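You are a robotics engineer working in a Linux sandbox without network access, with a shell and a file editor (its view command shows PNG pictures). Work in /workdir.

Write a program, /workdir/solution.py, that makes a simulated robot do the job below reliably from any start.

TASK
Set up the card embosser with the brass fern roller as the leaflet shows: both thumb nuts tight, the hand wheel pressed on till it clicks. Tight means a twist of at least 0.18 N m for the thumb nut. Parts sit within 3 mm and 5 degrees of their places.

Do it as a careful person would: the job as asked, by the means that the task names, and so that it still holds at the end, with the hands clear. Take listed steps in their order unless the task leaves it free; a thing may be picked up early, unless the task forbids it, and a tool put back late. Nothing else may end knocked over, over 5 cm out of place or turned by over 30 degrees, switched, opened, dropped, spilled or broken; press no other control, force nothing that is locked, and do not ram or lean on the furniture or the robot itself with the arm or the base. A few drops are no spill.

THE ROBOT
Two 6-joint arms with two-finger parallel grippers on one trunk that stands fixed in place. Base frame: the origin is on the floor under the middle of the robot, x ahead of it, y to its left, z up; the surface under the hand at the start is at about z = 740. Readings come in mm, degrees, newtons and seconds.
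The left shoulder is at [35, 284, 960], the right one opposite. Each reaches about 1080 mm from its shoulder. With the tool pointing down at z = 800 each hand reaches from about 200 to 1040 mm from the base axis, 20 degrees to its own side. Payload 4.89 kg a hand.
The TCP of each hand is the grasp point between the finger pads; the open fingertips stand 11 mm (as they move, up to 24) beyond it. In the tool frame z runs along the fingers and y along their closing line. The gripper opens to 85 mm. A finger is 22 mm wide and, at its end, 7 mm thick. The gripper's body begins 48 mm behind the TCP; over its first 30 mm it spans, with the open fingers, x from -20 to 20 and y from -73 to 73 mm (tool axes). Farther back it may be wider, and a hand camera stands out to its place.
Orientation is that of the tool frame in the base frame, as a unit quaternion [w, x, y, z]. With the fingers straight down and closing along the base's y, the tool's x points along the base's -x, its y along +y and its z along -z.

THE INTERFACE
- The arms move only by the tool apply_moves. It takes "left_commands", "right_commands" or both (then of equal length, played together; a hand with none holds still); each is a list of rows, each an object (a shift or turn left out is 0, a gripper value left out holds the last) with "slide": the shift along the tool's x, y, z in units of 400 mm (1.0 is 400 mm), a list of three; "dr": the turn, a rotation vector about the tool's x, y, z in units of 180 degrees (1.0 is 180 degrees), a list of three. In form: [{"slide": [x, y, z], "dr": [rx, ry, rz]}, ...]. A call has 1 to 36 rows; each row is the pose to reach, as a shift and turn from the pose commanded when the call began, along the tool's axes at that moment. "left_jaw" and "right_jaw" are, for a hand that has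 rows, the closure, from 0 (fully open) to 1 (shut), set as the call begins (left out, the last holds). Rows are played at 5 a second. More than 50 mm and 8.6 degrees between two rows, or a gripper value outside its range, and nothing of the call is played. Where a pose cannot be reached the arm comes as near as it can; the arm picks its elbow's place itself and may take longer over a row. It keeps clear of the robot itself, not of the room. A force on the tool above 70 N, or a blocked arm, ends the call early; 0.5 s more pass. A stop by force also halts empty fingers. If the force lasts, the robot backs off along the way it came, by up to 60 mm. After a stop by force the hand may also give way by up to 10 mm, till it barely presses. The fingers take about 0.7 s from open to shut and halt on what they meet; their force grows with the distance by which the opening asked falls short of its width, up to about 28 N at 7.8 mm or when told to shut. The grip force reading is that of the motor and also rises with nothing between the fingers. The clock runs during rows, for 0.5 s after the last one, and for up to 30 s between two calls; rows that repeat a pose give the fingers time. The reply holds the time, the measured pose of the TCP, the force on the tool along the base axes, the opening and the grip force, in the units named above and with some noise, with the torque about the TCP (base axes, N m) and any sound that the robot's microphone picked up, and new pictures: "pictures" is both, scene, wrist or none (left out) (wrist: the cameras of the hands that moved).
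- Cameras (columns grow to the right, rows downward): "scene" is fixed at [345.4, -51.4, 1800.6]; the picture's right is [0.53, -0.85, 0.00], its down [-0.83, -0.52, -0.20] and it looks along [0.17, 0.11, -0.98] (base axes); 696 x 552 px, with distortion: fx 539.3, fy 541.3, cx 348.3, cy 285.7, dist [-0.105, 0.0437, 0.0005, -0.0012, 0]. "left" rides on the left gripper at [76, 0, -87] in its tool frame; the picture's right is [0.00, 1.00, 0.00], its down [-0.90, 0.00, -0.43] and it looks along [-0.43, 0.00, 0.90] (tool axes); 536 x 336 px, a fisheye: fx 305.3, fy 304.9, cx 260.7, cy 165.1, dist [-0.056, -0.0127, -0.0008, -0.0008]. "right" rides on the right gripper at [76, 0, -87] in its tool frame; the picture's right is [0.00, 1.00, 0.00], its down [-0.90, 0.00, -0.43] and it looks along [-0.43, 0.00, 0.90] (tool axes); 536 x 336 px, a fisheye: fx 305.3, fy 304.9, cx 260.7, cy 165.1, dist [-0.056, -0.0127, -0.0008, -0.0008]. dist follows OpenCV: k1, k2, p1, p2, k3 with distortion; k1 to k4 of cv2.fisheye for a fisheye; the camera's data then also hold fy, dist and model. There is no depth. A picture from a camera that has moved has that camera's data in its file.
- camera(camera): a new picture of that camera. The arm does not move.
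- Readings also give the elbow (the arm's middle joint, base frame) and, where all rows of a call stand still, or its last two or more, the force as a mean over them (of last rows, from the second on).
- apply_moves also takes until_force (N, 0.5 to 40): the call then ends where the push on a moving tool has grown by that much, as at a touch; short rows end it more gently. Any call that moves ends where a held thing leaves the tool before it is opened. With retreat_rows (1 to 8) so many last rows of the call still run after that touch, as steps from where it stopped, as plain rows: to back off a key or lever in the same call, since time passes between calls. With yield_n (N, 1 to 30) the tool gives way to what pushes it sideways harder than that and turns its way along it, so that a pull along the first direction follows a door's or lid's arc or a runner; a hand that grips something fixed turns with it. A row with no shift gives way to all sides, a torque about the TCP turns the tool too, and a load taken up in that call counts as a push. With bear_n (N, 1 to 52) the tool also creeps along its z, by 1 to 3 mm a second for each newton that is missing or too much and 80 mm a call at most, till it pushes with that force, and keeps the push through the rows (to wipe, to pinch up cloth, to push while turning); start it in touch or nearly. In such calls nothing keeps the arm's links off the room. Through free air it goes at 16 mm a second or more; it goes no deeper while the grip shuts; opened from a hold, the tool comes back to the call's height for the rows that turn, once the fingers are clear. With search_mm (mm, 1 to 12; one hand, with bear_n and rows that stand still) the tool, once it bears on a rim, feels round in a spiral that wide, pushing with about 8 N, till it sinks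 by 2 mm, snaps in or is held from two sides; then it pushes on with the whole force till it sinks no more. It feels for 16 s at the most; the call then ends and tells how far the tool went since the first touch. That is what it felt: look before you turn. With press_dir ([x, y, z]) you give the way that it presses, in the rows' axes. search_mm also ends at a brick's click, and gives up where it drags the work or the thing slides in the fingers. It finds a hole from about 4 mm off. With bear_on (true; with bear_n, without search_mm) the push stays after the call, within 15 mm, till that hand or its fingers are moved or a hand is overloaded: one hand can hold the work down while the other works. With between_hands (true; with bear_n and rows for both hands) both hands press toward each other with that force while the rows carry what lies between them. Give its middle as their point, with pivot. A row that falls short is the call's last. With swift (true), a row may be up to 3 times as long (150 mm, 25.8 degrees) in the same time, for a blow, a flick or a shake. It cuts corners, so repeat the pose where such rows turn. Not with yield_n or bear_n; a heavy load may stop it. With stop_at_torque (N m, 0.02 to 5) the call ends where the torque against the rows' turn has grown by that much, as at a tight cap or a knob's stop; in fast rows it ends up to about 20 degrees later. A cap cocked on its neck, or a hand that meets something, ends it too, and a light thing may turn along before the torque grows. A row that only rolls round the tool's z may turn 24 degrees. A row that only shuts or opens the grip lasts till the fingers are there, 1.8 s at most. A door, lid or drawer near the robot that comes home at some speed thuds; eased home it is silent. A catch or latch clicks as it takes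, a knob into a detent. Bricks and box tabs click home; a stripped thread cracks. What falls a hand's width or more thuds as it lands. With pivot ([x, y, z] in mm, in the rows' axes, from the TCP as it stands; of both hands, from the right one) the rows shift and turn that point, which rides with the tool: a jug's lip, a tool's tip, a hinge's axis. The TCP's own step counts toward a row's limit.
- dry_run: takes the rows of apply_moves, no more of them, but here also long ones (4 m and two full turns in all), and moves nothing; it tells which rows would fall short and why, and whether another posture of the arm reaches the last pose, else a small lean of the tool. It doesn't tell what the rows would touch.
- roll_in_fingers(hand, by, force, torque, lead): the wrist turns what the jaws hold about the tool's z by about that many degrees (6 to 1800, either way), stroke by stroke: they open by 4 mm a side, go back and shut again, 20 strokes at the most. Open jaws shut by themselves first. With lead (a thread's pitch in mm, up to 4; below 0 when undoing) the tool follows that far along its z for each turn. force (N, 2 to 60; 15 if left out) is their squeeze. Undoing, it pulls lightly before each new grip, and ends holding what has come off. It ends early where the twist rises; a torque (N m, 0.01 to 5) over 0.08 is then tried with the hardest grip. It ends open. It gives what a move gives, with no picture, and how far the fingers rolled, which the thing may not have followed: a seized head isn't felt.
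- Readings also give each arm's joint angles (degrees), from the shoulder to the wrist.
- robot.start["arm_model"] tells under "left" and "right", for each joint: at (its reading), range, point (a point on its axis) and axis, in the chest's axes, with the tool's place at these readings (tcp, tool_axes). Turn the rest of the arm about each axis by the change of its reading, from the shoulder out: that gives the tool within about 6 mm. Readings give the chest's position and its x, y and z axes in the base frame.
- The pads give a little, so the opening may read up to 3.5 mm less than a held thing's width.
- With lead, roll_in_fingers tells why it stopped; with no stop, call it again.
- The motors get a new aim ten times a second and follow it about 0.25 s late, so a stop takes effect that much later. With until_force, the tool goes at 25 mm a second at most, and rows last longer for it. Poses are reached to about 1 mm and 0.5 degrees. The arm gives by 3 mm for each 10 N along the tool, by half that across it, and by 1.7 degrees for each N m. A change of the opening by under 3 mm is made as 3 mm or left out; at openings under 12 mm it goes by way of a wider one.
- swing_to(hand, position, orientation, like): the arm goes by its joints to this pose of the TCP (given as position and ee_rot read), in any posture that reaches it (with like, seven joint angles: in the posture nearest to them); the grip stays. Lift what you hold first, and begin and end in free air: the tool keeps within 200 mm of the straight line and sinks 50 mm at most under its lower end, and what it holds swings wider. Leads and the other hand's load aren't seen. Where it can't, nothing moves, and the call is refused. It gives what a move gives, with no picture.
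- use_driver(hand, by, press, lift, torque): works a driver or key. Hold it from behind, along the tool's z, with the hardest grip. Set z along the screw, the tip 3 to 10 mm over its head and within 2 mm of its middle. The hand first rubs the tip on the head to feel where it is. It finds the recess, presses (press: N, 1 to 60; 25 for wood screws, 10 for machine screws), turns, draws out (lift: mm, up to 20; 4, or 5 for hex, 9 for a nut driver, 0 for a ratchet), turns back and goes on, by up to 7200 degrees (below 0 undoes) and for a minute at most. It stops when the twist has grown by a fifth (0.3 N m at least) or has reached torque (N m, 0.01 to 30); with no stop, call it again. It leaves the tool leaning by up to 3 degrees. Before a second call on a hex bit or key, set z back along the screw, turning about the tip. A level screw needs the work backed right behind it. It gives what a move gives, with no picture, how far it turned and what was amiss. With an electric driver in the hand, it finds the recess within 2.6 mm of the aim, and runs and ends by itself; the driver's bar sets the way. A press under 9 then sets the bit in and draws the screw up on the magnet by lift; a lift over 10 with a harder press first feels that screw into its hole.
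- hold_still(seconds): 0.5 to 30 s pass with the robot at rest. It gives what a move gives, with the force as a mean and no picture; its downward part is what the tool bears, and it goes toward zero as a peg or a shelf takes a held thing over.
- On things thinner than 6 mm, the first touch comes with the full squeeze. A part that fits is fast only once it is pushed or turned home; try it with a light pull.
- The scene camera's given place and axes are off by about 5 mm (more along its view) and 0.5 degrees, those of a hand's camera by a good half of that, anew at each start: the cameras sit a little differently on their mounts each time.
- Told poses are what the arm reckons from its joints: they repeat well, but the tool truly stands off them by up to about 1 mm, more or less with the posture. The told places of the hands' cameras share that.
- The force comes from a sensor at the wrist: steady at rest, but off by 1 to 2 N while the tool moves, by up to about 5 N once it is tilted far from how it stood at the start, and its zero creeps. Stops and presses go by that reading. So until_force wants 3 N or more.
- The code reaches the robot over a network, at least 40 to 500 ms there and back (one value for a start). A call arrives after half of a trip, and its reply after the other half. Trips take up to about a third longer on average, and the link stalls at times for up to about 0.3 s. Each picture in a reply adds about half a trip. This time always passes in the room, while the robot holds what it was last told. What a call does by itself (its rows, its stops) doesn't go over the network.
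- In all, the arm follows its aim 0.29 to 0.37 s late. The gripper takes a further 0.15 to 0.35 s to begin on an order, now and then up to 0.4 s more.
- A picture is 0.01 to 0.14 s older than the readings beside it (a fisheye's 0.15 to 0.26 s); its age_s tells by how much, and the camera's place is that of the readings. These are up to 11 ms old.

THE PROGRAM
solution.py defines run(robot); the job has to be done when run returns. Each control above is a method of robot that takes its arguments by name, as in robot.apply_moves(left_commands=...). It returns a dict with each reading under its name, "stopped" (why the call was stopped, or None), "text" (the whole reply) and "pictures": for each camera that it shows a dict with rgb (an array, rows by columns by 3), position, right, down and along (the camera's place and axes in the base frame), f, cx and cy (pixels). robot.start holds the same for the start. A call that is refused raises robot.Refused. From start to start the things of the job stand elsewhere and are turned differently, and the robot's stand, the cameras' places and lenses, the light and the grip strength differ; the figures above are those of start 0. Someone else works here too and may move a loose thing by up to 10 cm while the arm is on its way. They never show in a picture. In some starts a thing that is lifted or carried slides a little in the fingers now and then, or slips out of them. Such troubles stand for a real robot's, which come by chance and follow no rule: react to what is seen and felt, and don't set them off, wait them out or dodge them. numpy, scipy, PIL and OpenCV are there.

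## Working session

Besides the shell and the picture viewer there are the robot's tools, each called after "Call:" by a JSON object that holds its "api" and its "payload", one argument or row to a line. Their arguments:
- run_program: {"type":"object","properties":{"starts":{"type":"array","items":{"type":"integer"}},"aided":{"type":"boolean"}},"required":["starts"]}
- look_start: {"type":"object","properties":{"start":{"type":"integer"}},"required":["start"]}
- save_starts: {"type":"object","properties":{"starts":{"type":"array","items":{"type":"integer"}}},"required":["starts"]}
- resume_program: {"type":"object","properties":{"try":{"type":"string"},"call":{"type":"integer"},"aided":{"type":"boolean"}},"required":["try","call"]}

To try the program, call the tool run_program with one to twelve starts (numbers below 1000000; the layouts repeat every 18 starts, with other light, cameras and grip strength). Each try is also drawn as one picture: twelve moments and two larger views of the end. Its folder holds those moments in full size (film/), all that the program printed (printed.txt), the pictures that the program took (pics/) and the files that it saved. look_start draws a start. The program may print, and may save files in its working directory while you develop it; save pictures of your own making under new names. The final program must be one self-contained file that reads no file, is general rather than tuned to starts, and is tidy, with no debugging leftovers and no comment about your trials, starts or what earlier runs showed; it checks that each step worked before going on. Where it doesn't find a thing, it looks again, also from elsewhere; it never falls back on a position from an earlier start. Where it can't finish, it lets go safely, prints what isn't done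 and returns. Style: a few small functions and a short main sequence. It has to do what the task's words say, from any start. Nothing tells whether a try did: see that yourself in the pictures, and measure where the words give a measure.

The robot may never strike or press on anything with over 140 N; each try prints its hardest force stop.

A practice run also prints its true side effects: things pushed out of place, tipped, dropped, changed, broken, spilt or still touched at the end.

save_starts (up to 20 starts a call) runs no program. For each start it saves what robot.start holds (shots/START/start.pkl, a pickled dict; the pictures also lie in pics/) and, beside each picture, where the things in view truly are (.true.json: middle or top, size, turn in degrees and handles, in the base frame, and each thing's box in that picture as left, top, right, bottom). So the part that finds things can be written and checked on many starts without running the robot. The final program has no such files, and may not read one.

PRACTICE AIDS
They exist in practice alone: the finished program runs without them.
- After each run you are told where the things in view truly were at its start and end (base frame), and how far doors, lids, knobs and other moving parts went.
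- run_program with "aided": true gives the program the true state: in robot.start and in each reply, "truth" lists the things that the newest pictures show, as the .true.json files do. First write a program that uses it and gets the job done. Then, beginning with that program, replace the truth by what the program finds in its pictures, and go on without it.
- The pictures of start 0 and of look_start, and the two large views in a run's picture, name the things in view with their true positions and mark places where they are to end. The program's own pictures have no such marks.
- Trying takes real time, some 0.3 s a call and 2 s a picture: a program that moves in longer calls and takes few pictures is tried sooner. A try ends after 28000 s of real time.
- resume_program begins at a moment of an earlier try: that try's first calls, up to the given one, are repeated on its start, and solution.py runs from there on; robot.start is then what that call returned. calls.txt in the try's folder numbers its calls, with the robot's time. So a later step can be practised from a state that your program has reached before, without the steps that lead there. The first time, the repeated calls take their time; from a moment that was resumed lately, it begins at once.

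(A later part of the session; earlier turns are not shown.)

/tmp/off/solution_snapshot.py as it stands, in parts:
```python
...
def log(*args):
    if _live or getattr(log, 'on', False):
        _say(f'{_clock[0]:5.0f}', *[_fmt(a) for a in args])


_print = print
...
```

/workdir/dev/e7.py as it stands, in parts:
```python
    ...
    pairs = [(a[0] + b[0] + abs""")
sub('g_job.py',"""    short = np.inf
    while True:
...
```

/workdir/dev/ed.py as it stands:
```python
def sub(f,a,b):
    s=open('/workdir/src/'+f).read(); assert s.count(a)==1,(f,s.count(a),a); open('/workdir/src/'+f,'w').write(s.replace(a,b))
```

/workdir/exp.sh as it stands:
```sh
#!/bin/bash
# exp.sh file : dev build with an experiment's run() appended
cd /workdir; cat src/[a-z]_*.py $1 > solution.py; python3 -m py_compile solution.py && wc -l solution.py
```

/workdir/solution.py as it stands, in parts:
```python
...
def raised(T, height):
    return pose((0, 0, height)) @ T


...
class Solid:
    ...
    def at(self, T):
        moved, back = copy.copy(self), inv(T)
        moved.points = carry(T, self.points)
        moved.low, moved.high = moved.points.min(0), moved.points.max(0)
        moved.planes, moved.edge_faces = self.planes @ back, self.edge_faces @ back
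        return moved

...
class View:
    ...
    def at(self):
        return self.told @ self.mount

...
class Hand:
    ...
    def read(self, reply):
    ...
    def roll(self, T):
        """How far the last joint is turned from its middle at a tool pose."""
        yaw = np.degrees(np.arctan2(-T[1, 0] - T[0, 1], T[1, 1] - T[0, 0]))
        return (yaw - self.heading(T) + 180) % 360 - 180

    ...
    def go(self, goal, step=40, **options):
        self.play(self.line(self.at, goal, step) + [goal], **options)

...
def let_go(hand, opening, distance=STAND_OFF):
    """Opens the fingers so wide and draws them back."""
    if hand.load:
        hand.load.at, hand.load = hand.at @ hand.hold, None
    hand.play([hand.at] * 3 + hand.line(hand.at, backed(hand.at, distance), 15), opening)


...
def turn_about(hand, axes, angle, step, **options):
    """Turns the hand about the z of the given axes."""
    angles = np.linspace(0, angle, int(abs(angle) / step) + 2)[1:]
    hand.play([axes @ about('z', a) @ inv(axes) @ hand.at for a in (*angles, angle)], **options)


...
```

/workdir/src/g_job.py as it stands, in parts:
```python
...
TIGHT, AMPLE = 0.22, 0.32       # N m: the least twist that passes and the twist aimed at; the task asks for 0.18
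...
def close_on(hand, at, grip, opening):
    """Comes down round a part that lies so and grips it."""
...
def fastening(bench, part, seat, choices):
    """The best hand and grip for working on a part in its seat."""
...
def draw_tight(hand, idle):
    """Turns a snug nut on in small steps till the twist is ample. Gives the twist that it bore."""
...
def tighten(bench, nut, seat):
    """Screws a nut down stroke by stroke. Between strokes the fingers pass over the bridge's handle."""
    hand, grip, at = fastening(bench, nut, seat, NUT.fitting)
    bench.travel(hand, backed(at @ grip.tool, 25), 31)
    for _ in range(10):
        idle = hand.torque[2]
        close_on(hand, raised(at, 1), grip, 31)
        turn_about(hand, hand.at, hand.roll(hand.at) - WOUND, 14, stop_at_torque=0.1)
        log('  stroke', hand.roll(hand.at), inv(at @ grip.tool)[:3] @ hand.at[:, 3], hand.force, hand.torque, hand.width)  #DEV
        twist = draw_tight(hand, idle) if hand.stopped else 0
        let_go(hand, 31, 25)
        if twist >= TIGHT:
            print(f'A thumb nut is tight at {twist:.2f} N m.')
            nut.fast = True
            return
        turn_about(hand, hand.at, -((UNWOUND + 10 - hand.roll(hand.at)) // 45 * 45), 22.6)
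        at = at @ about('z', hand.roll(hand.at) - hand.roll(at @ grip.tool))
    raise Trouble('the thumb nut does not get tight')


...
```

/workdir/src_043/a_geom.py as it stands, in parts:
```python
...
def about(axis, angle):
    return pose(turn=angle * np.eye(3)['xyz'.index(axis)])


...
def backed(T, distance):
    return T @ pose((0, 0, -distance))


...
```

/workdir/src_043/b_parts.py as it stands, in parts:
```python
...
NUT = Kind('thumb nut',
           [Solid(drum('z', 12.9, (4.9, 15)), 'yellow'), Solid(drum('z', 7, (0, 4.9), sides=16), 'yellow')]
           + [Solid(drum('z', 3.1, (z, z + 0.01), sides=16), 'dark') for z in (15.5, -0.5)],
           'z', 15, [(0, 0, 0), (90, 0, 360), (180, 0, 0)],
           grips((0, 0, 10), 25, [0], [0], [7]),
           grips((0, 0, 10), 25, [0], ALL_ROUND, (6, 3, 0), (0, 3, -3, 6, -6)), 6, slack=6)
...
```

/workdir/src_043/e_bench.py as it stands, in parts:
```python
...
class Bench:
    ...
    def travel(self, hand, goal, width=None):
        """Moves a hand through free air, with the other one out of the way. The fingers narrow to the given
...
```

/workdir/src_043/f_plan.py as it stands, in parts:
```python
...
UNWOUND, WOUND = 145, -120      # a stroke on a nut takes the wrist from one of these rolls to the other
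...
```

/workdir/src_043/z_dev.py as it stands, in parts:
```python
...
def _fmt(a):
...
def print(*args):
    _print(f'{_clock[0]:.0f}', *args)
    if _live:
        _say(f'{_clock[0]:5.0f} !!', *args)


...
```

Call:
{"api": "run_program", "payload": {
  "starts": [230,231,232,233,234,235,236,237,238,239,240,241]
}}

```text
start 230: the program ran to its end; ended at 821 s after 341 calls; force stops 0; side effects: none; picture: runs/044_start230/film.png
truly, at the start (base frame, mm): rubber roller middle [682.0, 323.0, 772.0], turned 2.0 degrees; fern roller middle [754.0, 335.0, 772.0], turned 2.0 degrees; pressure block middle [889.0, -417.0, 752.0], turned -40.0 degrees; pressure block middle [641.0, 86.0, 752.0], turned 53.0 degrees; bridge plate middle [710.0, -368.0, 755.0], turned -11.0 degrees; thumb nut middle [750.0, -157.0, 747.0], turned 27.0 degrees; thumb nut middle [612.0, -5.0, 747.0], turned 157.0 degrees; hand wheel middle [871.0, -303.0, 772.0], turned 176.0 degrees; roller cradle middle [755.0, 335.0, 757.0], turned -88.0 degrees; ribbed roller middle [826.0, 337.0, 772.0], turned 2.0 degrees
truly, at the end (base frame, mm): rubber roller middle [735.0, -33.0, 784.0], turned 0.0 degrees; fern roller middle [735.0, -24.0, 820.0], turned 0.0 degrees; pressure block middle [735.0, -80.0, 842.0], turned -90.0 degrees; pressure block middle [735.0, 30.0, 842.0], turned 90.0 degrees; bridge plate middle [735.0, -25.0, 870.0], turned 90.0 degrees; thumb nut middle [755.0, 30.0, 870.0], turned -69.0 degrees; hand wheel middle [735.0, -102.0, 784.0], turned 0.0 degrees; gift tray middle [605.0, 570.0, 760.0], turned -90.0 degrees; yellow t-shirt middle [633.0, -746.0, 762.0], its own corners (two of the hem, then the upper outer ends)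 [[614.0, -798.0, 743.0], [632.0, -739.0, 742.0], [700.0, -767.0, 741.0], [521.0, -696.0, 741.0]], the middle of its top edge [641.0, -689.0, 742.0], 22% lying open
A thumb nut is tight at 0.32 N m.
Trying again: the thumb nut slipped out of the fingers.
A thumb nut is tight at 0.34 N m.
The hand wheel has clicked home under 22 N.
The embosser is set up.

start 231: the program ran to its end; ended at 881 s after 369 calls; force stops 0; side effects: none; picture: runs/044_start231/film.png
truly, at the start (base frame, mm): rubber roller middle [695.0, 338.0, 772.0], turned 10.0 degrees; fern roller middle [765.0, 359.0, 772.0], turned 10.0 degrees; pressure block middle [759.0, 192.0, 752.0], turned -84.0 degrees; pressure block middle [1008.0, -287.0, 752.0], turned -30.0 degrees; bridge plate middle [785.0, -80.0, 755.0], turned -58.0 degrees; thumb nut middle [735.0, -251.0, 747.0], turned 29.0 degrees; thumb nut middle [891.0, -208.0, 747.0], turned -23.0 degrees; hand wheel middle [1027.0, -221.0, 772.0], turned 164.0 degrees; roller cradle middle [765.0, 360.0, 757.0], turned -80.0 degrees; ribbed roller middle [835.0, 372.0, 772.0], turned 10.0 degrees; gift tray middle [705.0, 670.0, 760.0], turned -90.0 degrees
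truly, at the end (base frame, mm): rubber roller middle [835.0, 67.0, 784.0], turned 0.0 degrees; fern roller middle [835.0, 75.0, 820.0], turned 0.0 degrees; pressure block middle [835.0, 130.0, 842.0], turned -90.0 degrees; pressure block middle [835.0, 20.0, 842.0], turned -90.0 degrees; bridge plate middle [835.0, 75.0, 870.0], turned -90.0 degrees; thumb nut middle [815.0, 20.0, 870.0], turned 114.0 degrees; thumb nut middle [855.0, 130.0, 870.0], turned -114.0 degrees; hand wheel middle [835.0, -2.0, 784.0], turned -180.0 degrees
Trying again: the thumb nut slipped out of the fingers.
A thumb nut is tight at 0.36 N m.
A thumb nut is tight at 0.32 N m.
The hand wheel has clicked home under 22 N.
The embosser is set up.

start 232: the program ran to its end; ended at 875 s after 350 calls; force stops 0; side effects: none; picture: runs/044_start232/film.png
truly, at the start (base frame, mm): rubber roller middle [777.0, 378.0, 772.0], turned -5.0 degrees; fern roller middle [850.0, 380.0, 772.0], turned -5.0 degrees; pressure block middle [739.0, -259.0, 752.0], turned -80.0 degrees; pressure block middle [817.0, -168.0, 752.0], turned 112.0 degrees; bridge plate middle [903.0, -310.0, 755.0], turned 92.0 degrees; thumb nut middle [783.0, -372.0, 747.0], turned 60.0 degrees; thumb nut middle [711.0, -40.0, 747.0], turned -44.0 degrees; hand wheel middle [1024.0, -285.0, 772.0], turned -148.0 degrees
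truly, at the end (base frame, mm): rubber roller middle [835.0, 17.0, 784.0], turned 0.0 degrees; fern roller middle [835.0, 25.0, 820.0], turned 0.0 degrees; pressure block middle [835.0, 80.0, 842.0], turned 90.0 degrees; bridge plate middle [835.0, 26.0, 870.0], turned -90.0 degrees; thumb nut middle [815.0, -30.0, 870.0], turned 156.0 degrees; thumb nut middle [855.0, 80.0, 870.0], turned 66.0 degrees; hand wheel middle [835.0, -52.0, 784.0], turned -180.0 degrees; gift tray middle [705.0, 620.0, 760.0], turned -90.0 degrees
A thumb nut is tight at 0.35 N m.
A thumb nut is tight at 0.34 N m.
The hand wheel has clicked home under 18 N.
The embosser is set up.

start 233: the program ran to its end; ended at 849 s after 328 calls; force stops 0; side effects: none; picture: runs/044_start233/film.png
truly, at the start (base frame, mm): rubber roller middle [694.0, 435.0, 772.0], turned -1.0 degrees; fern roller middle [766.0, 443.0, 772.0], turned -1.0 degrees; pressure block middle [530.0, 89.0, 752.0], turned -39.0 degrees; pressure block middle [659.0, 193.0, 752.0], turned -148.0 degrees; bridge plate middle [593.0, -179.0, 755.0], turned 75.0 degrees; thumb nut middle [714.0, -279.0, 747.0], turned -111.0 degrees; thumb nut middle [776.0, -264.0, 747.0], turned 80.0 degrees; hand wheel middle [771.0, -209.0, 772.0], turned -180.0 degrees; chock block middle [769.0, -209.0, 746.0], turned -90.0 degrees; embosser leaflet middle [856.0, 54.0, 873.0], turned -87.0 degrees; roller cradle middle [767.0, 443.0, 757.0], turned -91.0 degrees; ribbed roller middle [838.0, 442.0, 772.0], turned -1.0 degrees
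truly, at the end (base frame, mm): rubber roller middle [685.0, 67.0, 784.0], turned 0.0 degrees; fern roller middle [685.0, 75.0, 820.0], turned 0.0 degrees; pressure block middle [685.0, 20.0, 842.0], turned -90.0 degrees; bridge plate middle [685.0, 74.0, 870.0], turned 90.0 degrees; thumb nut middle [665.0, 20.0, 870.0], turned 35.0 degrees; thumb nut middle [705.0, 130.0, 870.0], turned 168.0 degrees; hand wheel middle [685.0, -2.0, 784.0], turned 180.0 degrees; yellow t-shirt middle [583.0, -646.0, 762.0], its own corners (two of the hem, then the upper outer ends) [[564.0, -698.0, 743.0], [582.0, -639.0, 742.0], [650.0, -667.0, 741.0], [471.0, -596.0, 741.0]], the middle of its top edge [591.0, -589.0, 742.0], 22% lying open; gift tray middle [555.0, 670.0, 760.0], turned -90.0 degrees
A thumb nut is tight at 0.35 N m.
A thumb nut is tight at 0.32 N m.
The hand wheel has clicked home under 22 N.
The embosser is set up.

start 234: the program ran to its end; ended at 887 s after 344 calls; force stops 0; side effects: none; picture: runs/044_start234/film.png
truly, at the start (base frame, mm): rubber roller middle [578.0, 313.0, 772.0], turned 31.0 degrees; fern roller middle [635.0, 357.0, 772.0], turned 31.0 degrees; pressure block middle [580.0, -271.0, 752.0], turned -101.0 degrees; pressure block middle [823.0, -256.0, 752.0], turned 67.0 degrees; bridge plate middle [568.0, 70.0, 755.0], turned 99.0 degrees; thumb nut middle [667.0, -181.0, 747.0], turned 134.0 degrees; thumb nut middle [562.0, -161.0, 747.0], turned 81.0 degrees; hand wheel middle [833.0, -182.0, 772.0], turned -142.0 degrees; roller cradle middle [636.0, 357.0, 757.0], turned -59.0 degrees; ribbed roller middle [697.0, 394.0, 772.0], turned 31.0 degrees; embosser leaflet middle [873.0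, 87.0, 873.0], turned -90.0 degrees; chock block middle [832.0, -184.0, 746.0], turned -52.0 degrees
truly, at the end (base frame, mm): rubber roller middle [685.0, 67.0, 784.0], turned 0.0 degrees; fern roller middle [685.0, 75.0, 820.0], turned 0.0 degrees; pressure block middle [685.0, 20.0, 842.0], turned -90.0 degrees; bridge plate middle [685.0, 75.0, 870.0], turned 90.0 degrees; thumb nut middle [705.0, 130.0, 870.0], turned -100.0 degrees; thumb nut middle [665.0, 20.0, 870.0], turned -144.0 degrees; hand wheel middle [685.0, -2.0, 784.0], turned 180.0 degrees; yellow t-shirt middle [583.0, -646.0, 762.0], its own corners (two of the hem, then the upper outer ends) [[564.0, -698.0, 743.0], [582.0, -639.0, 742.0], [650.0, -667.0, 741.0], [471.0, -596.0, 741.0]], the middle of its top edge [591.0, -589.0, 742.0], 22% lying open; roller cradle middle [636.0, 357.0, 757.0], turned -59.0 degrees; gift tray middle [555.0, 670.0, 760.0], turned -90.0 degrees; ribbed roller middle [697.0, 394.0, 772.0], turned 31.0 degrees
Trying again: the pressure block slipped out of the fingers.
A thumb nut is tight at 0.35 N m.
A thumb nut is tight at 0.32 N m.
The hand wheel has clicked home under 22 N.
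The embosser is set up.

start 235: the program ran to its end; ended at 891 s after 355 calls; force stops 0; side effects: none; picture: runs/044_start235/film.png
truly, at the start (base frame, mm): rubber roller middle [593.0, 364.0, 772.0], turned 5.0 degrees; fern roller middle [664.0, 378.0, 772.0], turned 5.0 degrees; pressure block middle [598.0, 72.0, 752.0], turned -75.0 degrees; pressure block middle [768.0, -104.0, 752.0], turned 53.0 degrees; bridge plate middle [674.0, -153.0, 755.0], turned 82.0 degrees; thumb nut middle [610.0, -22.0, 747.0], turned 121.0 degrees; thumb nut middle [604.0, -324.0, 747.0], turned -116.0 degrees; hand wheel middle [846.0, -271.0, 772.0], turned 141.0 degrees; ribbed roller middle [736.0, 384.0, 772.0], turned 5.0 degrees; roller cradle middle [665.0, 378.0, 757.0], turned -85.0 degrees; embosser leaflet middle [908.0, 65.0, 873.0], turned -89.0 degrees
truly, at the end (base frame, mm): rubber roller middle [735.0, 67.0, 784.0], turned 0.0 degrees; fern roller middle [735.0, 75.0, 820.0], turned 0.0 degrees; pressure block middle [735.0, 20.0, 842.0], turned 90.0 degrees; bridge plate middle [735.0, 75.0, 870.0], turned 90.0 degrees; thumb nut middle [755.0, 130.0, 870.0], turned -109.0 degrees; thumb nut middle [715.0, 20.0, 870.0], turned -24.0 degrees; hand wheel middle [735.0, -2.0, 784.0], turned 0.0 degrees; roller cradle middle [664.0, 378.0, 757.0], turned -85.0 degrees; yellow t-shirt middle [633.0, -646.0, 762.0], its own corners (two of the hem, then the upper outer ends) [[614.0, -698.0, 743.0], [632.0, -639.0, 742.0], [700.0, -667.0, 741.0], [521.0, -596.0, 741.0]], the middle of its top edge [641.0, -589.0, 742.0], 22% lying open; gift tray middle [605.0, 670.0, 760.0], turned -90.0 degrees; ribbed roller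 middle [735.0, 384.0, 772.0], turned 5.0 degrees
Trying again: the pressure block is no longer where it was.
A thumb nut is tight at 0.23 N m.
A thumb nut is tight at 0.32 N m.
The hand wheel has clicked home under 18 N.
The embosser is set up.

start 236: the program ran to its end; ended at 866 s after 331 calls; force stops 0; side effects: none; picture: runs/044_start236/film.png
truly, at the start (base frame, mm): rubber roller middle [687.0, 367.0, 772.0], turned 6.0 degrees; fern roller middle [758.0, 383.0, 772.0], turned 6.0 degrees; pressure block middle [684.0, 10.0, 752.0], turned -73.0 degrees; pressure block middle [697.0, -180.0, 752.0], turned -99.0 degrees; bridge plate middle [746.0, -367.0, 755.0], turned -169.0 degrees; thumb nut middle [835.0, -263.0, 747.0], turned -141.0 degrees; thumb nut middle [816.0, -42.0, 747.0], turned -48.0 degrees; hand wheel middle [964.0, -249.0, 772.0], turned -169.0 degrees; roller cradle middle [758.0, 383.0, 757.0], turned -84.0 degrees; ribbed roller middle [829.0, 391.0, 772.0], turned 6.0 degrees; embosser leaflet middle [954.0, 68.0, 873.0], turned -89.0 degrees
truly, at the end (base frame, mm): rubber roller middle [785.0, 67.0, 784.0], turned 0.0 degrees; fern roller middle [785.0, 76.0, 820.0], turned 0.0 degrees; pressure block middle [785.0, 20.0, 842.0], turned -90.0 degrees; bridge plate middle [784.0, 75.0, 870.0], turned -90.0 degrees; thumb nut middle [765.0, 20.0, 870.0], turned -25.0 degrees; thumb nut middle [805.0, 130.0, 870.0], turned 155.0 degrees; hand wheel middle [785.0, -2.0, 784.0], turned -180.0 degrees; yellow t-shirt middle [683.0, -646.0, 762.0], its own corners (two of the hem, then the upper outer ends) [[664.0, -698.0, 743.0], [682.0, -639.0, 742.0], [750.0, -667.0, 741.0], [571.0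, -596.0, 741.0]], the middle of its top edge [691.0, -589.0, 742.0], 22% lying open; gift tray middle [655.0, 670.0, 760.0], turned -90.0 degrees
A thumb nut is tight at 0.35 N m.
A thumb nut is tight at 0.35 N m.
The hand wheel has clicked home under 22 N.
The embosser is set up.

start 237: the program ran to its end; ended at 1068 s after 451 calls; force stops 0; side effects: none; picture: runs/044_start237/film.png
truly, at the start (base frame, mm): rubber roller middle [690.0, 469.0, 772.0], turned 2.0 degrees; fern roller middle [761.0, 480.0, 772.0], turned 2.0 degrees; pressure block middle [1030.0, -129.0, 752.0], turned 71.0 degrees; pressure block middle [853.0, -165.0, 752.0], turned 0.0 degrees; bridge plate middle [738.0, -35.0, 755.0], turned 27.0 degrees; thumb nut middle [1054.0, -214.0, 747.0], turned -124.0 degrees; thumb nut middle [714.0, 135.0, 747.0], turned -175.0 degrees; hand wheel middle [919.0, -242.0, 772.0], turned -152.0 degrees; roller cradle middle [762.0, 480.0, 757.0], turned -88.0 degrees; ribbed roller middle [833.0, 483.0, 772.0], turned 2.0 degrees; chock block middle [917.0, -243.0, 746.0], turned -61.0 degrees
truly, at the end (base frame, mm): rubber roller middle [835.0, 117.0, 784.0], turned 0.0 degrees; fern roller middle [835.0, 126.0, 820.0], turned 0.0 degrees; pressure block middle [835.0, 70.0, 842.0], turned 90.0 degrees; pressure block middle [835.0, 180.0, 842.0], turned 90.0 degrees; bridge plate middle [835.0, 125.0, 870.0], turned -90.0 degrees; thumb nut middle [815.0, 70.0, 870.0], turned 22.0 degrees; thumb nut middle [855.0, 180.0, 870.0], turned -26.0 degrees; hand wheel middle [835.0, 48.0, 784.0], turned 180.0 degrees; yellow t-shirt middle [733.0, -596.0, 762.0], its own corners (two of the hem, then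 the upper outer ends) [[714.0, -648.0, 743.0], [732.0, -589.0, 742.0], [800.0, -617.0, 741.0], [621.0, -546.0, 741.0]], the middle of its top edge [741.0, -539.0, 742.0], 22% lying open; roller cradle middle [762.0, 480.0, 757.0], turned -88.0 degrees
Trying again: the pressure block is no longer where it was.
Trying again: the pressure block slipped out of the fingers.
Trying again: the thumb nut slipped out of the fingers.
Trying again: the thumb nut slipped out of the fingers.
A thumb nut is tight at 0.33 N m.
Trying again: the thumb nut slipped out of the fingers.
A thumb nut is tight at 0.32 N m.
The hand wheel has clicked home under 22 N.
The embosser is set up.

start 238: the program ran to its end; ended at 940 s after 347 calls; force stops 0; side effects: none; picture: runs/044_start238/film.png
truly, at the start (base frame, mm): rubber roller middle [678.0, 262.0, 772.0], turned -23.0 degrees; fern roller middle [748.0, 243.0, 772.0], turned -23.0 degrees; pressure block middle [713.0, -301.0, 752.0], turned -124.0 degrees; pressure block middle [688.0, -107.0, 752.0], turned 60.0 degrees; bridge plate middle [858.0, -359.0, 755.0], turned 64.0 degrees; thumb nut middle [627.0, -79.0, 747.0], turned 111.0 degrees; thumb nut middle [1015.0, -283.0, 747.0], turned -95.0 degrees; hand wheel middle [963.0, -350.0, 772.0], turned -175.0 degrees; roller cradle middle [748.0, 242.0, 757.0], turned -113.0 degrees; ribbed roller middle [814.0, 215.0, 772.0], turned -23.0 degrees
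truly, at the end (base frame, mm): rubber roller middle [785.0, -33.0, 784.0], turned 0.0 degrees; fern roller middle [785.0, -25.0, 820.0], turned 0.0 degrees; pressure block middle [785.0, 30.0, 842.0], turned 90.0 degrees; bridge plate middle [785.0, -25.0, 870.0], turned 90.0 degrees; thumb nut middle [805.0, 30.0, 870.0], turned -114.0 degrees; thumb nut middle [765.0, -80.0, 870.0], turned -24.0 degrees; hand wheel middle [785.0, -102.0, 784.0], turned 179.0 degrees; gift tray middle [655.0, 570.0, 760.0], turned -90.0 degrees
A thumb nut is tight at 0.35 N m.
A thumb nut is tight at 0.32 N m.
The hand wheel has clicked home under 18 N.
The embosser is set up.

start 239: the program ran to its end; ended at 945 s after 366 calls; force stops 0; side effects: none; picture: runs/044_start239/film.png
truly, at the start (base frame, mm): rubber roller middle [735.0, 183.0, 772.0], turned 30.0 degrees; fern roller middle [793.0, 226.0, 772.0], turned 30.0 degrees; pressure block middle [703.0, -423.0, 752.0], turned 111.0 degrees; pressure block middle [784.0, -272.0, 752.0], turned 140.0 degrees; bridge plate middle [875.0, -359.0, 755.0], turned -83.0 degrees; thumb nut middle [900.0, -59.0, 747.0], turned -7.0 degrees; thumb nut middle [700.0, -173.0, 747.0], turned -54.0 degrees; hand wheel middle [1052.0, -341.0, 772.0], turned 176.0 degrees; yellow t-shirt middle [733.0, -796.0, 762.0], its own corners (two of the hem, then the upper outer ends) [[714.0, -848.0, 743.0], [732.0, -789.0, 742.0], [800.0, -817.0, 741.0], [621.0, -746.0, 741.0]], the middle of its top edge [741.0, -739.0, 742.0], 22% lying open
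truly, at the end (base frame, mm): rubber roller middle [835.0, -83.0, 784.0], turned 0.0 degrees; fern roller middle [835.0, -74.0, 820.0], turned 0.0 degrees; pressure block middle [835.0, -130.0, 842.0], turned 90.0 degrees; bridge plate middle [835.0, -76.0, 870.0], turned 90.0 degrees; thumb nut middle [855.0, -20.0, 870.0], turned 68.0 degrees; thumb nut middle [815.0, -130.0, 870.0], turned 20.0 degrees; hand wheel middle [835.0, -152.0, 784.0], turned -180.0 degrees; gift tray middle [705.0, 520.0, 760.0], turned -90.0 degrees
A thumb nut is tight at 0.33 N m.
Trying again: the thumb nut is no longer where it was.
A thumb nut is tight at 0.35 N m.
The hand wheel has clicked home under 22 N.
The embosser is set up.

start 240: the program ran to its end; ended at 1005 s after 382 calls; force stops 0; side effects: none; picture: runs/044_start240/film.png
truly, at the start (base frame, mm): rubber roller middle [766.0, 432.0, 772.0], turned 5.0 degrees; fern roller middle [837.0, 447.0, 772.0], turned 5.0 degrees; pressure block middle [799.0, -269.0, 752.0], turned 29.0 degrees; pressure block middle [1052.0, -126.0, 752.0], turned -174.0 degrees; bridge plate middle [734.0, -66.0, 755.0], turned -129.0 degrees; thumb nut middle [775.0, 213.0, 747.0], turned 82.0 degrees; thumb nut middle [866.0, -208.0, 747.0], turned -52.0 degrees; hand wheel middle [900.0, -116.0, 772.0], turned 167.0 degrees; yellow t-shirt middle [733.0, -596.0, 762.0], its own corners (two of the hem, then the upper outer ends) [[714.0, -648.0, 743.0], [732.0, -589.0, 742.0], [800.0, -617.0, 741.0], [621.0, -546.0, 741.0]], the middle of its top edge [741.0, -539.0, 742.0], 22% lying open; chock block middle [898.0, -115.0, 746.0], turned -102.0 degrees
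truly, at the end (base frame, mm): rubber roller middle [835.0, 117.0, 784.0], turned 0.0 degrees; fern roller middle [835.0, 125.0, 820.0], turned 0.0 degrees; pressure block middle [835.0, 70.0, 842.0], turned 90.0 degrees; pressure block middle [835.0, 180.0, 842.0], turned -90.0 degrees; bridge plate middle [834.0, 125.0, 870.0], turned 90.0 degrees; thumb nut middle [855.0, 180.0, 870.0], turned -74.0 degrees; thumb nut middle [815.0, 70.0, 870.0], turned 109.0 degrees; hand wheel middle [835.0, 48.0, 784.0], turned -180.0 degrees; yellow t-shirt middle [733.0, -596.0, 762.0], its own corners (two of the hem, then the upper outer ends) [[714.0, -648.0, 743.0], [732.0, -589.0, 742.0], [800.0, -617.0, 741.0], [621.0, -546.0, 741.0]], the middle of its top edge [741.0, -539.0, 742.0], 22% lying open
A thumb nut is tight at 0.32 N m.
A thumb nut is tight at 0.35 N m.
The hand wheel has clicked home under 18 N.
The embosser is set up.

start 241: the program ran to its end; ended at 967 s after 391 calls; force stops 0; side effects: none; picture: runs/044_start241/film.png
truly, at the start (base frame, mm): rubber roller middle [546.0, 323.0, 772.0], turned -7.0 degrees; fern roller middle [619.0, 322.0, 772.0], turned -7.0 degrees; pressure block middle [617.0, -410.0, 752.0], turned -92.0 degrees; pressure block middle [709.0, -179.0, 752.0], turned 44.0 degrees; bridge plate middle [893.0, -405.0, 755.0], turned -174.0 degrees; thumb nut middle [781.0, -370.0, 747.0], turned -39.0 degrees; thumb nut middle [661.0, -277.0, 747.0], turned -147.0 degrees; hand wheel middle [939.0, -231.0, 772.0], turned 178.0 degrees; ribbed roller middle [690.0, 314.0, 772.0], turned -7.0 degrees; embosser leaflet middle [867.0, 28.0, 873.0], turned -92.0 degrees; roller cradle middle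 [620.0, 322.0, 757.0], turned -97.0 degrees
truly, at the end (base frame, mm): rubber roller middle [685.0, -33.0, 784.0], turned 0.0 degrees; fern roller middle [685.0, -24.0, 820.0], turned 0.0 degrees; pressure block middle [685.0, -80.0, 842.0], turned 90.0 degrees; bridge plate middle [685.0, -26.0, 870.0], turned -90.0 degrees; thumb nut middle [665.0, -80.0, 870.0], turned -161.0 degrees; thumb nut middle [705.0, 30.0, 870.0], turned -68.0 degrees; hand wheel middle [685.0, -102.0, 784.0], turned -180.0 degrees; gift tray middle [555.0, 570.0, 760.0], turned -90.0 degrees; roller cradle middle [619.0, 322.0, 757.0], turned -97.0 degrees; ribbed roller middle [690.0, 314.0, 772.0], turned -7.0 degrees; yellow t-shirt middle [583.0, -746.0, 762.0], its own corners (two of the hem, then the upper outer ends) [[564.0, -798.0, 743.0], [582.0, -739.0, 742.0], [650.0, -767.0, 741.0], [471.0, -696.0, 741.0]], the middle of its top edge [591.0, -689.0, 742.0], 22% lying open; orange sock middle [544.0, 779.0, 746.0], its own corners (two of the hem, then the upper outer ends) [[442.0, 883.0, 747.0], [504.0, 726.0, 747.0], [678.0, 706.0, 748.0], [681.0, 763.0, 749.0]], the middle of its top edge [522.0, 797.0, 743.0], 100% lying open
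Trying again: the pressure block slipped out of the fingers.
A thumb nut is tight at 0.32 N m.
Trying again: the thumb nut slipped out of the fingers.
A thumb nut is tight at 0.33 N m.
The hand wheel has clicked home under 18 N.
The embosser is set up.
```

```bash
cd /workdir; ls runs/044_start235 runs/044_start235/pics | head -20; ls runs/044_start235/pics | tail -8; head -c 1200 runs/044_start235/calls.txt; echo; awk '{print substr($0,1,170)}' runs/044_start235/calls.txt | sed -n '195,262p'; cat runs/044_start235/printed.txt
```

```text
runs/044_start235:
calls.txt
film
film.png
pics
printed.txt
solution.py

runs/044_start235/pics:
000_left.json
000_left.png
000_right.json
000_right.png
000_scene.json
000_scene.png
004_right.json
004_right.png
006_right.json
006_right.png
010_left.json
389_right.json
389_right.png
391_right.json
391_right.png
402_right.json
402_right.png
404_right.json
404_right.png
1 2.8 s apply_moves
2 5.3 s apply_moves
3 6.4 s apply_moves
4 8.8 s apply_moves
5 9.8 s apply_moves
6 12.9 s apply_moves
7 15.2 s apply_moves
8 16.3 s apply_moves
9 20.3 s apply_moves
10 21.3 s apply_moves
11 24.8 s apply_moves
12 25.8 s apply_moves
13 28.3 s apply_moves
14 29.3 s apply_moves
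15 32.6 s apply_moves
16 33.7 s apply_moves
17 36.3 s apply_moves
18 37.4 s apply_moves
19 41.8 s apply_moves
20 46.4 s apply_moves
21 47.4 s apply_moves
22 50.5 s apply_moves
23 51.5 s apply_moves
24 53.6 s apply_moves
25 54.6 s apply_moves
26 57.9 s apply_moves
27 59.0 s apply_moves
28 61.6 s apply_moves
29 62.6 s apply_moves
30 73.2 s apply_moves
31 76.0 s apply_moves
32 77.0 s apply_moves
33 81.0 s apply_moves
34 82.1 s apply_moves
35 85.2 s apply_moves
36 90.2 s apply_moves
37 91.2 s apply_moves
38 94.3 s apply_moves
39 96.8 s apply_moves
40 98.5 s apply_moves
41 101.5 s apply_moves
42 105.4 s apply_moves
43 106.5 s apply_moves
44 108.0 s apply_moves
45 109.3 s apply_moves
46 110.5 s apply_moves
47 116.1 s apply_moves
48 118.6 s apply_moves
49 122.0 s apply_moves
50 124.4 s apply_moves
51 125.4 s apply_moves
52 130.5 s apply_moves
53 131.6 s apply_moves
54 136.0 s apply_moves
55 137.1 s a
195 502.6 s apply_moves
196 506.1 s apply_moves
197 508.2 s apply_moves
198 510.1 s apply_moves
199 515.9 s apply_moves
200 518.2 s apply_moves
201 521.6 s apply_moves
202 523.8 s apply_moves
203 525.6 s apply_moves
204 531.1 s apply_moves
205 533.3 s apply_moves
206 536.8 s apply_moves
207 538.9 s apply_moves
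208 540.8 s apply_moves
209 544.4 s apply_moves
210 545.6 s apply_moves
211 546.9 s apply_moves
212 548.1 s apply_moves
213 549.4 s apply_moves
214 550.6 s apply_moves
215 551.9 s apply_moves
216 553.1 s apply_moves
217 554.4 s apply_moves
218 555.7 s apply_moves
219 556.9 s apply_moves
220 558.2 s apply_moves
221 559.5 s apply_moves
222 560.7 s apply_moves
223 562.0 s apply_moves
224 563.2 s apply_moves
225 564.5 s apply_moves
226 565.7 s apply_moves
227 567.0 s apply_moves
228 568.2 s apply_moves
229 569.5 s apply_moves
230 570.7 s apply_moves
231 572.0 s apply_moves
232 573.2 s apply_moves
233 574.5 s apply_moves
234 575.8 s apply_moves
235 578.0 s apply_moves
236 581.6 s apply_moves
237 583.3 s apply_moves
238 584.3 s apply_moves
239 588.4 s apply_moves
240 589.4 s apply_moves
241 593.8 s apply_moves
242 596.6 s apply_moves
243 598.9 s apply_moves
244 600.0 s apply_moves
245 604.1 s apply_moves
246 605.1 s apply_moves
247 608.1 s apply_moves
248 612.0 s apply_moves
249 613.1 s apply_moves
250 616.1 s apply_moves
251 617.9 s apply_moves
252 619.6 s apply_moves
253 625.1 s apply_moves
254 628.6 s apply_moves
255 629.7 s apply_moves
256 631.1 s apply_moves
257 632.4 s apply_moves
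258 633.6 s apply_moves
259 635.0 s apply_moves
260 641.3 s apply_moves
261 643.3 s apply_moves
262 644.6 s apply_moves
Trying again: the pressure block is no longer where it was.
A thumb nut is tight at 0.23 N m.
A thumb nut is tight at 0.32 N m.
The hand wheel has clicked home under 18 N.
The embosser is set up.
```

```bash
cd /workdir && cp solution.py solution_044.py && cat > dev/exp26.py <<'EOF'


def run(robot):
    hands = []
    for name in ('left', 'right'):
        h = Hand.__new__(Hand); h.robot, h.name, h.side = robot, name, 1 if name == 'left' else -1
        h.base = np.array([35, h.side * 284, 960.]); h.load = h.lost = None
        h.read(robot.start); hands.append(h)
    h = min(hands, key=lambda h: h.at[2, 3])
    _print(h.name, _fmt(h.at), h.width, h.torque, h.force, h.roll(h.at), h.stopped)
    for i in range(25):
        turn_about(h, h.at, 3, 8)
        _print(i, round(h.roll(h.at), 1), h.torque, h.force, h.width, h.reply[h.name + '_grasp_force'], h.heard)
    let_go(h, 31, 25)
    _print('idle', h.torque)
    h.go(raised(h.at, -25), step=6)
    _print(robot.roll_in_fingers(hand=h.name, by=90, force=60, torque=0.35)['text'][:900])
EOF
./exp.sh dev/exp26.py; grep -n "roll_in_fingers" dev/exp2[0-4].py | head -3
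```

```text
1559 solution.py
dev/exp24.py:14:        r = robot.roll_in_fingers(hand=name, by=40, torque=torque, lead=1.0)
```

Call:
{"api": "resume_program", "payload": {
  "try": "044_start235",
  "call": 209
}}

```text
start 235: the program ran to its end; ended at 595 s after 28 calls; force stops 0; side effects: none; picture: runs/045_start235/film.png
truly, at the start (base frame, mm): rubber roller middle [593.0, 364.0, 772.0], turned 5.0 degrees; fern roller middle [664.0, 378.0, 772.0], turned 5.0 degrees; pressure block middle [598.0, 72.0, 752.0], turned -75.0 degrees; pressure block middle [768.0, -104.0, 752.0], turned 53.0 degrees; bridge plate middle [674.0, -153.0, 755.0], turned 82.0 degrees; thumb nut middle [610.0, -22.0, 747.0], turned 121.0 degrees; thumb nut middle [604.0, -324.0, 747.0], turned -116.0 degrees; hand wheel middle [846.0, -271.0, 772.0], turned 141.0 degrees; ribbed roller middle [736.0, 384.0, 772.0], turned 5.0 degrees; roller cradle middle [665.0, 378.0, 757.0], turned -85.0 degrees; embosser leaflet middle [908.0, 65.0, 873.0], turned -89.0 degrees
truly, at the end (base frame, mm): rubber roller middle [735.0, 66.0, 784.0], turned 0.0 degrees; fern roller middle [735.0, 74.0, 820.0], turned 0.0 degrees; pressure block middle [735.0, 130.0, 842.0], turned -90.0 degrees; pressure block middle [735.0, 20.0, 842.0], turned 90.0 degrees; bridge plate middle [735.0, 75.0, 870.0], turned 90.0 degrees; thumb nut middle [755.0, 130.0, 870.0], turned -118.0 degrees; thumb nut middle [604.0, -324.0, 747.0], turned -116.0 degrees; hand wheel middle [846.0, -271.0, 772.0], turned 141.0 degrees; embosser leaflet middle [908.0, 65.0, 873.0], turned -89.0 degrees; ribbed roller middle [735.0, 384.0, 772.0], turned 5.0 degrees; roller cradle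 middle [664.0, 378.0, 757.0], turned -85.0 degrees; yellow t-shirt middle [633.0, -646.0, 762.0], its own corners (two of the hem, then the upper outer ends) [[614.0, -698.0, 743.0], [632.0, -639.0, 742.0], [700.0, -667.0, 741.0], [521.0, -596.0, 741.0]], the middle of its top edge [641.0, -589.0, 742.0], 22% lying open; chock block middle [845.0, -270.0, 746.0], turned -129.0 degrees
.8 129.7 890.7 | 56.5 170.9 -0.2> 25.7 [ 0.02  0.   -0.04] [-0.2 -0.1 -0.1] -35.04161353912144 stopped in row 15 (left hand): the torque grew by the amount asked; the commanded pose is now the measured one
0 -36.7 [ 0.04 -0.05  0.01] [-0.3 -0.3 -0.2] 25.7 28.7 
1 -39.9 [ 0.03  0.03 -0.01] [ 0.1 -0.2 -0.4] 25.7 28.9 
2 -42.9 [-0.09  0.02  0.01] [ 0.1  0.7 -0.3] 25.7 28.6 
3 -45.8 [ 0.02 -0.02  0.01] [-0.1 -0.2 -0.2] 25.7 28.7 
4 -49.0 [ 0.08 -0.01  0.01] [ 0.  -0.6 -0.6] 25.7 28.6 
5 -52.2 [-0.02  0.    0.01] [-0.1  0.  -0.2] 25.7 28.5 
6 -54.8 [0.02 0.03 0.  ] [ 0.2 -0.2 -0.1] 25.7 28.4 
7 -57.9 [ 0.01 -0.02  0.01] [-0.1 -0.2 -0.3] 25.7 29.3 
8 -60.8 [ 0.02 -0.03  0.02] [-0.2 -0.1  0.3] 25.7 28.4 
9 -63.9 [-0.01  0.06  0.  ] [ 0.6 -0.2 -0.4] 25.7 29.1 
10 -66.8 [-0.01  0.01  0.02] [ 0.  -0.1 -0.3] 25.7 28.3 
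11 -69.9 [0.02 0.02 0.02] [ 0.1 -0.2 -0.5] 25.7 28.7 
12 -73.1 [ 0.03 -0.03  0.03] [-0.2 -0.2  0.2] 25.7 29.0 
13 -75.9 [0.03 0.   0.03] [-0.1 -0.3 -0.3] 25.7 28.9 
14 -78.9 [0.05 0.04 0.03] [ 0.3 -0.4 -0.2] 25.7 28.9 
15 -82.0 [-0.03 -0.05  0.04] [-0.3  0.1 -0.2] 25.7 28.7 
16 -85.0 [ 0.04 -0.02  0.07] [-0.1 -0.4 -0.4] 25.7 28.8 
17 -87.8 [-0.02 -0.01  0.09] [ 0.1 -0.2 -0.3] 25.7 28.7 
18 -90.7 [0.01 0.03 0.11] [ 0.2  0.  -0.7] 25.7 29.4 
19 -93.7 [0.   0.08 0.16] [-1.   0.1  0.9] 25.7 28.8 
20 -96.5 [0.03 0.06 0.2 ] [-1.1 -0.1  0.6] 25.7 28.8 
21 -99.6 [ 0.   -0.04  0.18] [-1.1  0.3  0.8] 25.7 28.9 
22 -102.6 [-0.09 -0.16  0.19] [-0.4  0.2  0.2] 25.9 28.6 
23 -105.5 [0.05 0.11 0.15] [ 0.4 -0.3 -0.2] 25.9 29.0 
24 -108.8 [ 0.05 -0.07  0.14] [ 0.9 -0.6 -0.2] 25.9 28.6 
idle [ 0.04 -0.05 -0.03]
clock: 594.9
left_position: [755.0, 129.8, 890.9]
left_ee_rot: [-0.001, 0.938, 0.347, -0.001]
left_force: [0.2, -0.1, -0.2]
left_mean force: [0.17, 0.11, -0.14]
left_ft_torque: [0.01, 0.04, -0.03]
left_gripper_width: 39.1
left_grasp_force: 0.0
left_joint angles: [12.4, 41.0, 0.0, 71.2, 112.0, 90.0, -127.0]
left_elbow: [331.1, 352.9, 1281.0]
right_position: [441.1, -470.1, 1062.2]
right_ee_rot: [-0.001, 0.0, 1.0, -0.001]
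right_force: [-0.1, -0.9, -0.4]
right_mean force: [-0.17, -0.92, -0.32]
right_ft_torque: [0.15, 0.0, -0.01]
right_gripper_width: 21.6
right_grasp_force: 0.1
right_joint angles: [-27.8, -17.3, 0.0, 116.3, 99.0, 90.1, -27.9]
right_elbow: [-48.1, -355.0, 1366.0]
chest position: [0.1, 0.1, 960.1]
chest axes: [[1.0, 0.0, 0.0], [0.0, 1.0, 0.0], [0.0, 0.0, 1.0]]
fingers rolled: 18.0
strokes: 2
stopped: the twist at the wrist rose to the torque asked for
```

```bash
cd /workdir && python3 - <<'EOF'
import glob,re,collections
rows=[]
for d in sorted(glob.glob('runs/03[2-4]_*')+glob.glob('runs/04[1-3]_*')):
    try: L=open(d+'/log.txt').read().split('\n')
    except: continue
    cur=[];tw=[]
    for l in L:
        if ' stroke ' in l: cur.append(float(l.split()[-1]))
        elif ' twist ' in l: tw.append(float(l.split()[2]))
        elif 'recognise' in l and cur:
            rows.append((d[5:],cur,len(tw),max(tw,default=0))); cur=[];tw=[]
print(len(rows))
print(collections.Counter(round(w,1) for r in rows for w in r[1]).most_common())
print(collections.Counter(len(r[1]) for r in rows), sorted(r[2] for r in rows)[-20:])
for r in rows:
    if max(r[1])>24.8 or r[2]>15: print(r)
EOF
```

```text
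114
[(24.0, 209), (23.9, 119), (24.1, 64), (25.6, 60), (24.2, 51), (26.0, 36), (25.5, 30), (25.7, 29), (25.3, 24), (25.2, 24), (25.9, 15), (25.1, 12), (24.8, 9), (24.4, 8), (26.1, 6), (24.3, 5), (24.5, 3), (24.9, 2), (25.0, 2), (25.4, 2), (24.7, 1)]
Counter({6: 87, 7: 27}) [8, 8, 8, 8, 8, 9, 9, 9, 9, 9, 10, 10, 10, 10, 13, 14, 15, 15, 16, 25]
('032_start129', [26.0, 26.0, 26.0, 26.0, 26.0, 26.0], 4, 0.26)
('032_start129', [25.6, 25.6, 25.6, 25.6, 25.6, 24.4], 3, 0.33)
('032_start160', [25.6, 25.6, 25.6, 25.6, 25.6, 24.3], 2, 0.31)
('032_start172', [25.7, 26.1, 26.1, 26.1, 26.1, 26.1], 7, 0.27)
('032_start172', [25.7, 25.7, 25.7, 25.7, 25.7, 24.4], 2, 0.35)
('032_start174', [25.3, 25.3, 25.3, 24.0, 24.0, 24.0], 5, 0.36)
('032_start176', [25.2, 25.2, 25.2, 24.8, 24.4, 24.0], 6, 0.36)
('032_start177', [25.6, 25.6, 25.9, 25.9, 25.9, 25.2], 2, 0.24)
('033_start178', [25.5, 25.5, 25.5, 25.5, 25.5, 25.2], 2, 0.25)
('033_start179', [25.5, 25.5, 25.5, 25.5, 25.5, 24.5], 2, 0.34)
('033_start179', [25.2, 24.1, 24.1, 24.1, 24.1, 24.1], 6, 0.3)
('033_start180', [25.6, 25.6, 25.6, 25.6, 25.6, 24.4], 2, 0.33)
('033_start181', [25.6, 26.0, 26.0, 26.0, 26.0, 25.3], 2, 0.25)
('033_start182', [25.6, 25.6, 25.6, 25.6, 26.0, 25.2], 2, 0.25)
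('033_start183', [25.9, 25.9, 25.9, 25.9, 25.9, 25.7], 15, 0.4)
('033_start183', [25.7, 25.7, 25.7, 25.1, 25.1, 24.0], 6, 0.34)
('033_start184', [25.2, 25.2, 25.2, 24.1, 24.1, 24.1], 6, 0.31)
('033_start186', [26.0, 26.0, 26.0, 26.0, 26.0, 26.0], 5, 0.23)
('033_start186', [25.6, 25.6, 25.6, 25.6, 25.6, 24.4], 4, 0.35)
('033_start187', [25.2, 25.2, 25.2, 25.2, 24.8, 24.1], 6, 0.36)
('033_start189', [24.9, 24.3, 24.0, 24.0, 24.0, 24.0], 6, 0.37)
('033_start190', [25.6, 26.0, 26.0, 26.0, 26.0, 26.0], 15, 0.32)
('033_start190', [25.6, 25.6, 25.6, 25.6, 25.6, 24.0], 2, 0.32)
('034_start191', [25.2, 24.0, 24.0, 24.0, 24.0, 24.0], 5, 0.38)
('034_start192', [25.5, 25.5, 25.2, 23.9, 23.9, 23.9], 4, 0.32)
('034_start193', [24.9, 23.9, 23.9, 23.9, 23.9, 23.9], 6, 0.35)
('034_start194', [25.2, 25.2, 23.9, 23.9, 23.9, 23.9], 7, 0.29)
('034_start195', [25.5, 25.5, 25.5, 25.5, 25.5, 25.5], 6, 0.25)
('034_start196', [25.5, 25.5, 25.5, 25.5, 25.5, 24.4], 3, 0.3)
('034_start197', [25.6, 25.6, 25.6, 25.6, 25.6, 25.0], 2, 0.36)
('034_start197', [25.3, 25.3, 25.3, 25.3, 25.3, 24.0], 4, 0.32)
('034_start198', [25.5, 25.5, 25.5, 25.5, 25.5, 24.4], 3, 0.34)
('034_start198', [25.3, 25.3, 23.9, 23.9, 23.9, 23.9], 6, 0.3)
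('034_start199', [25.6, 25.6, 25.6, 25.6, 25.6, 25.2], 2, 0.21)
('034_start199', [25.2, 25.2, 24.8, 24.8, 24.0, 24.0], 5, 0.35)
('034_start200', [25.6, 25.6, 25.6, 26.0, 26.0, 25.2], 2, 0.28)
('034_start201', [26.0, 26.0, 26.0, 26.0, 26.0, 26.0], 13, 0.38)
('034_start201', [25.6, 25.6, 25.6, 25.6, 25.6, 24.0], 2, 0.3)
('034_start202', [25.3, 25.3, 25.3, 25.3, 25.3, 24.0], 2, 0.32)
('041_start204', [26.0, 26.0, 26.0, 26.0, 26.0, 25.6], 14, 0.36)
('041_start204', [25.6, 25.2, 24.0, 24.0, 24.0, 24.0], 10, 0.41)
('041_start205', [25.3, 25.3, 25.3, 24.3, 23.9, 23.9], 8, 0.36)
('041_start206', [25.7, 25.4, 24.2, 24.2, 24.2, 24.2], 6, 0.33)
('041_start208', [25.9, 25.9, 25.9, 25.9, 25.9, 25.9], 16, 0.34)
('041_start208', [25.6, 25.6, 25.6, 25.3, 25.3, 24.0], 5, 0.33)
('041_start209', [25.5, 25.1, 25.1, 25.1, 23.9, 23.9], 8, 0.44)
('041_start210', [25.5, 25.3, 25.3, 25.3, 24.0, 24.0], 9, 0.42)
('041_start213', [25.6, 25.6, 25.6, 25.6, 25.9, 25.2], 4, 0.35)
('041_start214', [25.7, 25.7, 25.7, 25.7, 25.7, 24.7], 4, 0.35)
('041_start215', [25.1, 25.1, 25.1, 25.1, 24.8, 23.9], 5, 0.35)
('042_start216', [25.7, 25.7, 25.7, 25.7, 26.0, 24.8], 3, 0.37)
('042_start216', [25.1, 25.1, 25.1, 24.8, 24.5, 23.9], 8, 0.33)
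('042_start217', [25.7, 25.7, 25.7, 25.7, 26.1, 25.0], 3, 0.36)
('042_start223', [24.1, 24.1, 24.1, 24.1, 24.1, 24.1, 24.1], 25, 0.37)
('042_start228', [25.4, 24.2, 24.2, 24.2, 24.2, 24.2], 7, 0.41)
('043_start222', [25.7, 25.7, 25.7, 25.7, 25.7, 24.2], 5, 0.38)
```

```bash
cd /workdir/dev && python3 - <<'EOF'
from ed import sub
sub('g_job.py', '''    """Screws a nut down stroke by stroke. Between strokes the fingers pass over the bridge's handle."""
    hand, grip, at = fastening(bench, nut, seat, NUT.fitting)
    bench.travel(hand, backed(at @ grip.tool, 25), 31)
''', '''    """Screws a nut down stroke by stroke, till its twist is ample or has twice been enough. Between strokes
    the fingers pass over the bridge's handle."""
    hand, grip, at = fastening(bench, nut, seat, NUT.fitting)
    bench.travel(hand, backed(at @ grip.tool, 25), 31)
    twist = 0
''')
sub('g_job.py', '''        twist = draw_tight(hand, idle) if hand.stopped else 0
        let_go(hand, 31, 25)
        if twist >= TIGHT:
''', '''        before, twist = twist, draw_tight(hand, idle) if hand.stopped else 0
        let_go(hand, 31, 25)
        if twist >= AMPLE or min(before, twist) >= TIGHT:
''')
EOF
cat > exp27.py <<'EOF'


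def run(robot):
    hands = []
    for name in ('left', 'right'):
        h = Hand.__new__(Hand); h.robot, h.name, h.side = robot, name, 1 if name == 'left' else -1
        h.base = np.array([35, h.side * 284, 960.]); h.load = h.lost = None; h.misses = []
        h.read(robot.start); hands.append(h)
    hand = min(hands, key=lambda h: h.at[2, 3])
    grip = NUT.fitting[0]
    at = raised(hand.at @ inv(grip.tool), -1)
    _print('first', draw_tight(hand, -0.03))
    let_go(hand, 31, 25)
    turn_about(hand, hand.at, -((UNWOUND + 10 - hand.roll(hand.at)) // 45 * 45), 22.6)
    at = at @ about('z', hand.roll(hand.at) - hand.roll(at @ grip.tool))
    idle = hand.torque[2]
    close_on(hand, raised(at, 1), grip, 31)
    r = hand.roll(hand.at)
    turn_about(hand, hand.at, hand.roll(hand.at) - WOUND, 14, stop_at_torque=0.1)
    _print('stroke', r, hand.roll(hand.at), hand.torque, hand.width, hand.stopped, hand.heard)
    _print('second', draw_tight(hand, idle), hand.roll(hand.at), hand.width, hand.heard)
    let_go(hand, 31, 25)
EOF
cd .. && ./exp.sh dev/exp27.py
```

```text
1566 solution.py
```

Call:
{"api": "resume_program", "payload": {
  "try": "044_start235",
  "call": 209
}}

```text
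start 235: the program ran to its end; ended at 601 s after 41 calls; force stops 0; side effects: none; picture: runs/046_start235/film.png
truly, at the start (base frame, mm): rubber roller middle [593.0, 364.0, 772.0], turned 5.0 degrees; fern roller middle [664.0, 378.0, 772.0], turned 5.0 degrees; pressure block middle [598.0, 72.0, 752.0], turned -75.0 degrees; pressure block middle [768.0, -104.0, 752.0], turned 53.0 degrees; bridge plate middle [674.0, -153.0, 755.0], turned 82.0 degrees; thumb nut middle [610.0, -22.0, 747.0], turned 121.0 degrees; thumb nut middle [604.0, -324.0, 747.0], turned -116.0 degrees; hand wheel middle [846.0, -271.0, 772.0], turned 141.0 degrees; ribbed roller middle [736.0, 384.0, 772.0], turned 5.0 degrees; roller cradle middle [665.0, 378.0, 757.0], turned -85.0 degrees; embosser leaflet middle [908.0, 65.0, 873.0], turned -89.0 degrees
truly, at the end (base frame, mm): rubber roller middle [735.0, 66.0, 784.0], turned 0.0 degrees; fern roller middle [735.0, 74.0, 820.0], turned 0.0 degrees; pressure block middle [735.0, 20.0, 842.0], turned 90.0 degrees; bridge plate middle [735.0, 75.0, 870.0], turned 90.0 degrees; thumb nut middle [755.0, 130.0, 870.0], turned -116.0 degrees; thumb nut middle [604.0, -324.0, 747.0], turned -116.0 degrees; hand wheel middle [846.0, -271.0, 772.0], turned 141.0 degrees; embosser leaflet middle [908.0, 65.0, 873.0], turned -89.0 degrees; ribbed roller middle [735.0, 384.0, 772.0], turned 5.0 degrees; roller cradle middle [664.0, 378.0, 757.0], turned -85.0 degrees; yellow t-shirt middle [633.0, -646.0, 762.0], its own corners (two of the hem, then the upper outer ends) [[614.0, -698.0, 743.0], [632.0, -639.0, 742.0], [700.0, -667.0, 741.0], [521.0, -596.0, 741.0]], the middle of its top edge [641.0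, -589.0, 742.0], 22% lying open; chock block middle [845.0, -270.0, 746.0], turned -129.0 degrees
first 0.20500000000000002
stroke 116.12944502814571 114.22371495586935 [ 0.07  0.04 -0.16] 25.2 stopped in row 2 (left hand): the torque grew by the amount asked; the commanded pose is now the measured one 
second 0.37 86.11087033640626 24.5
```

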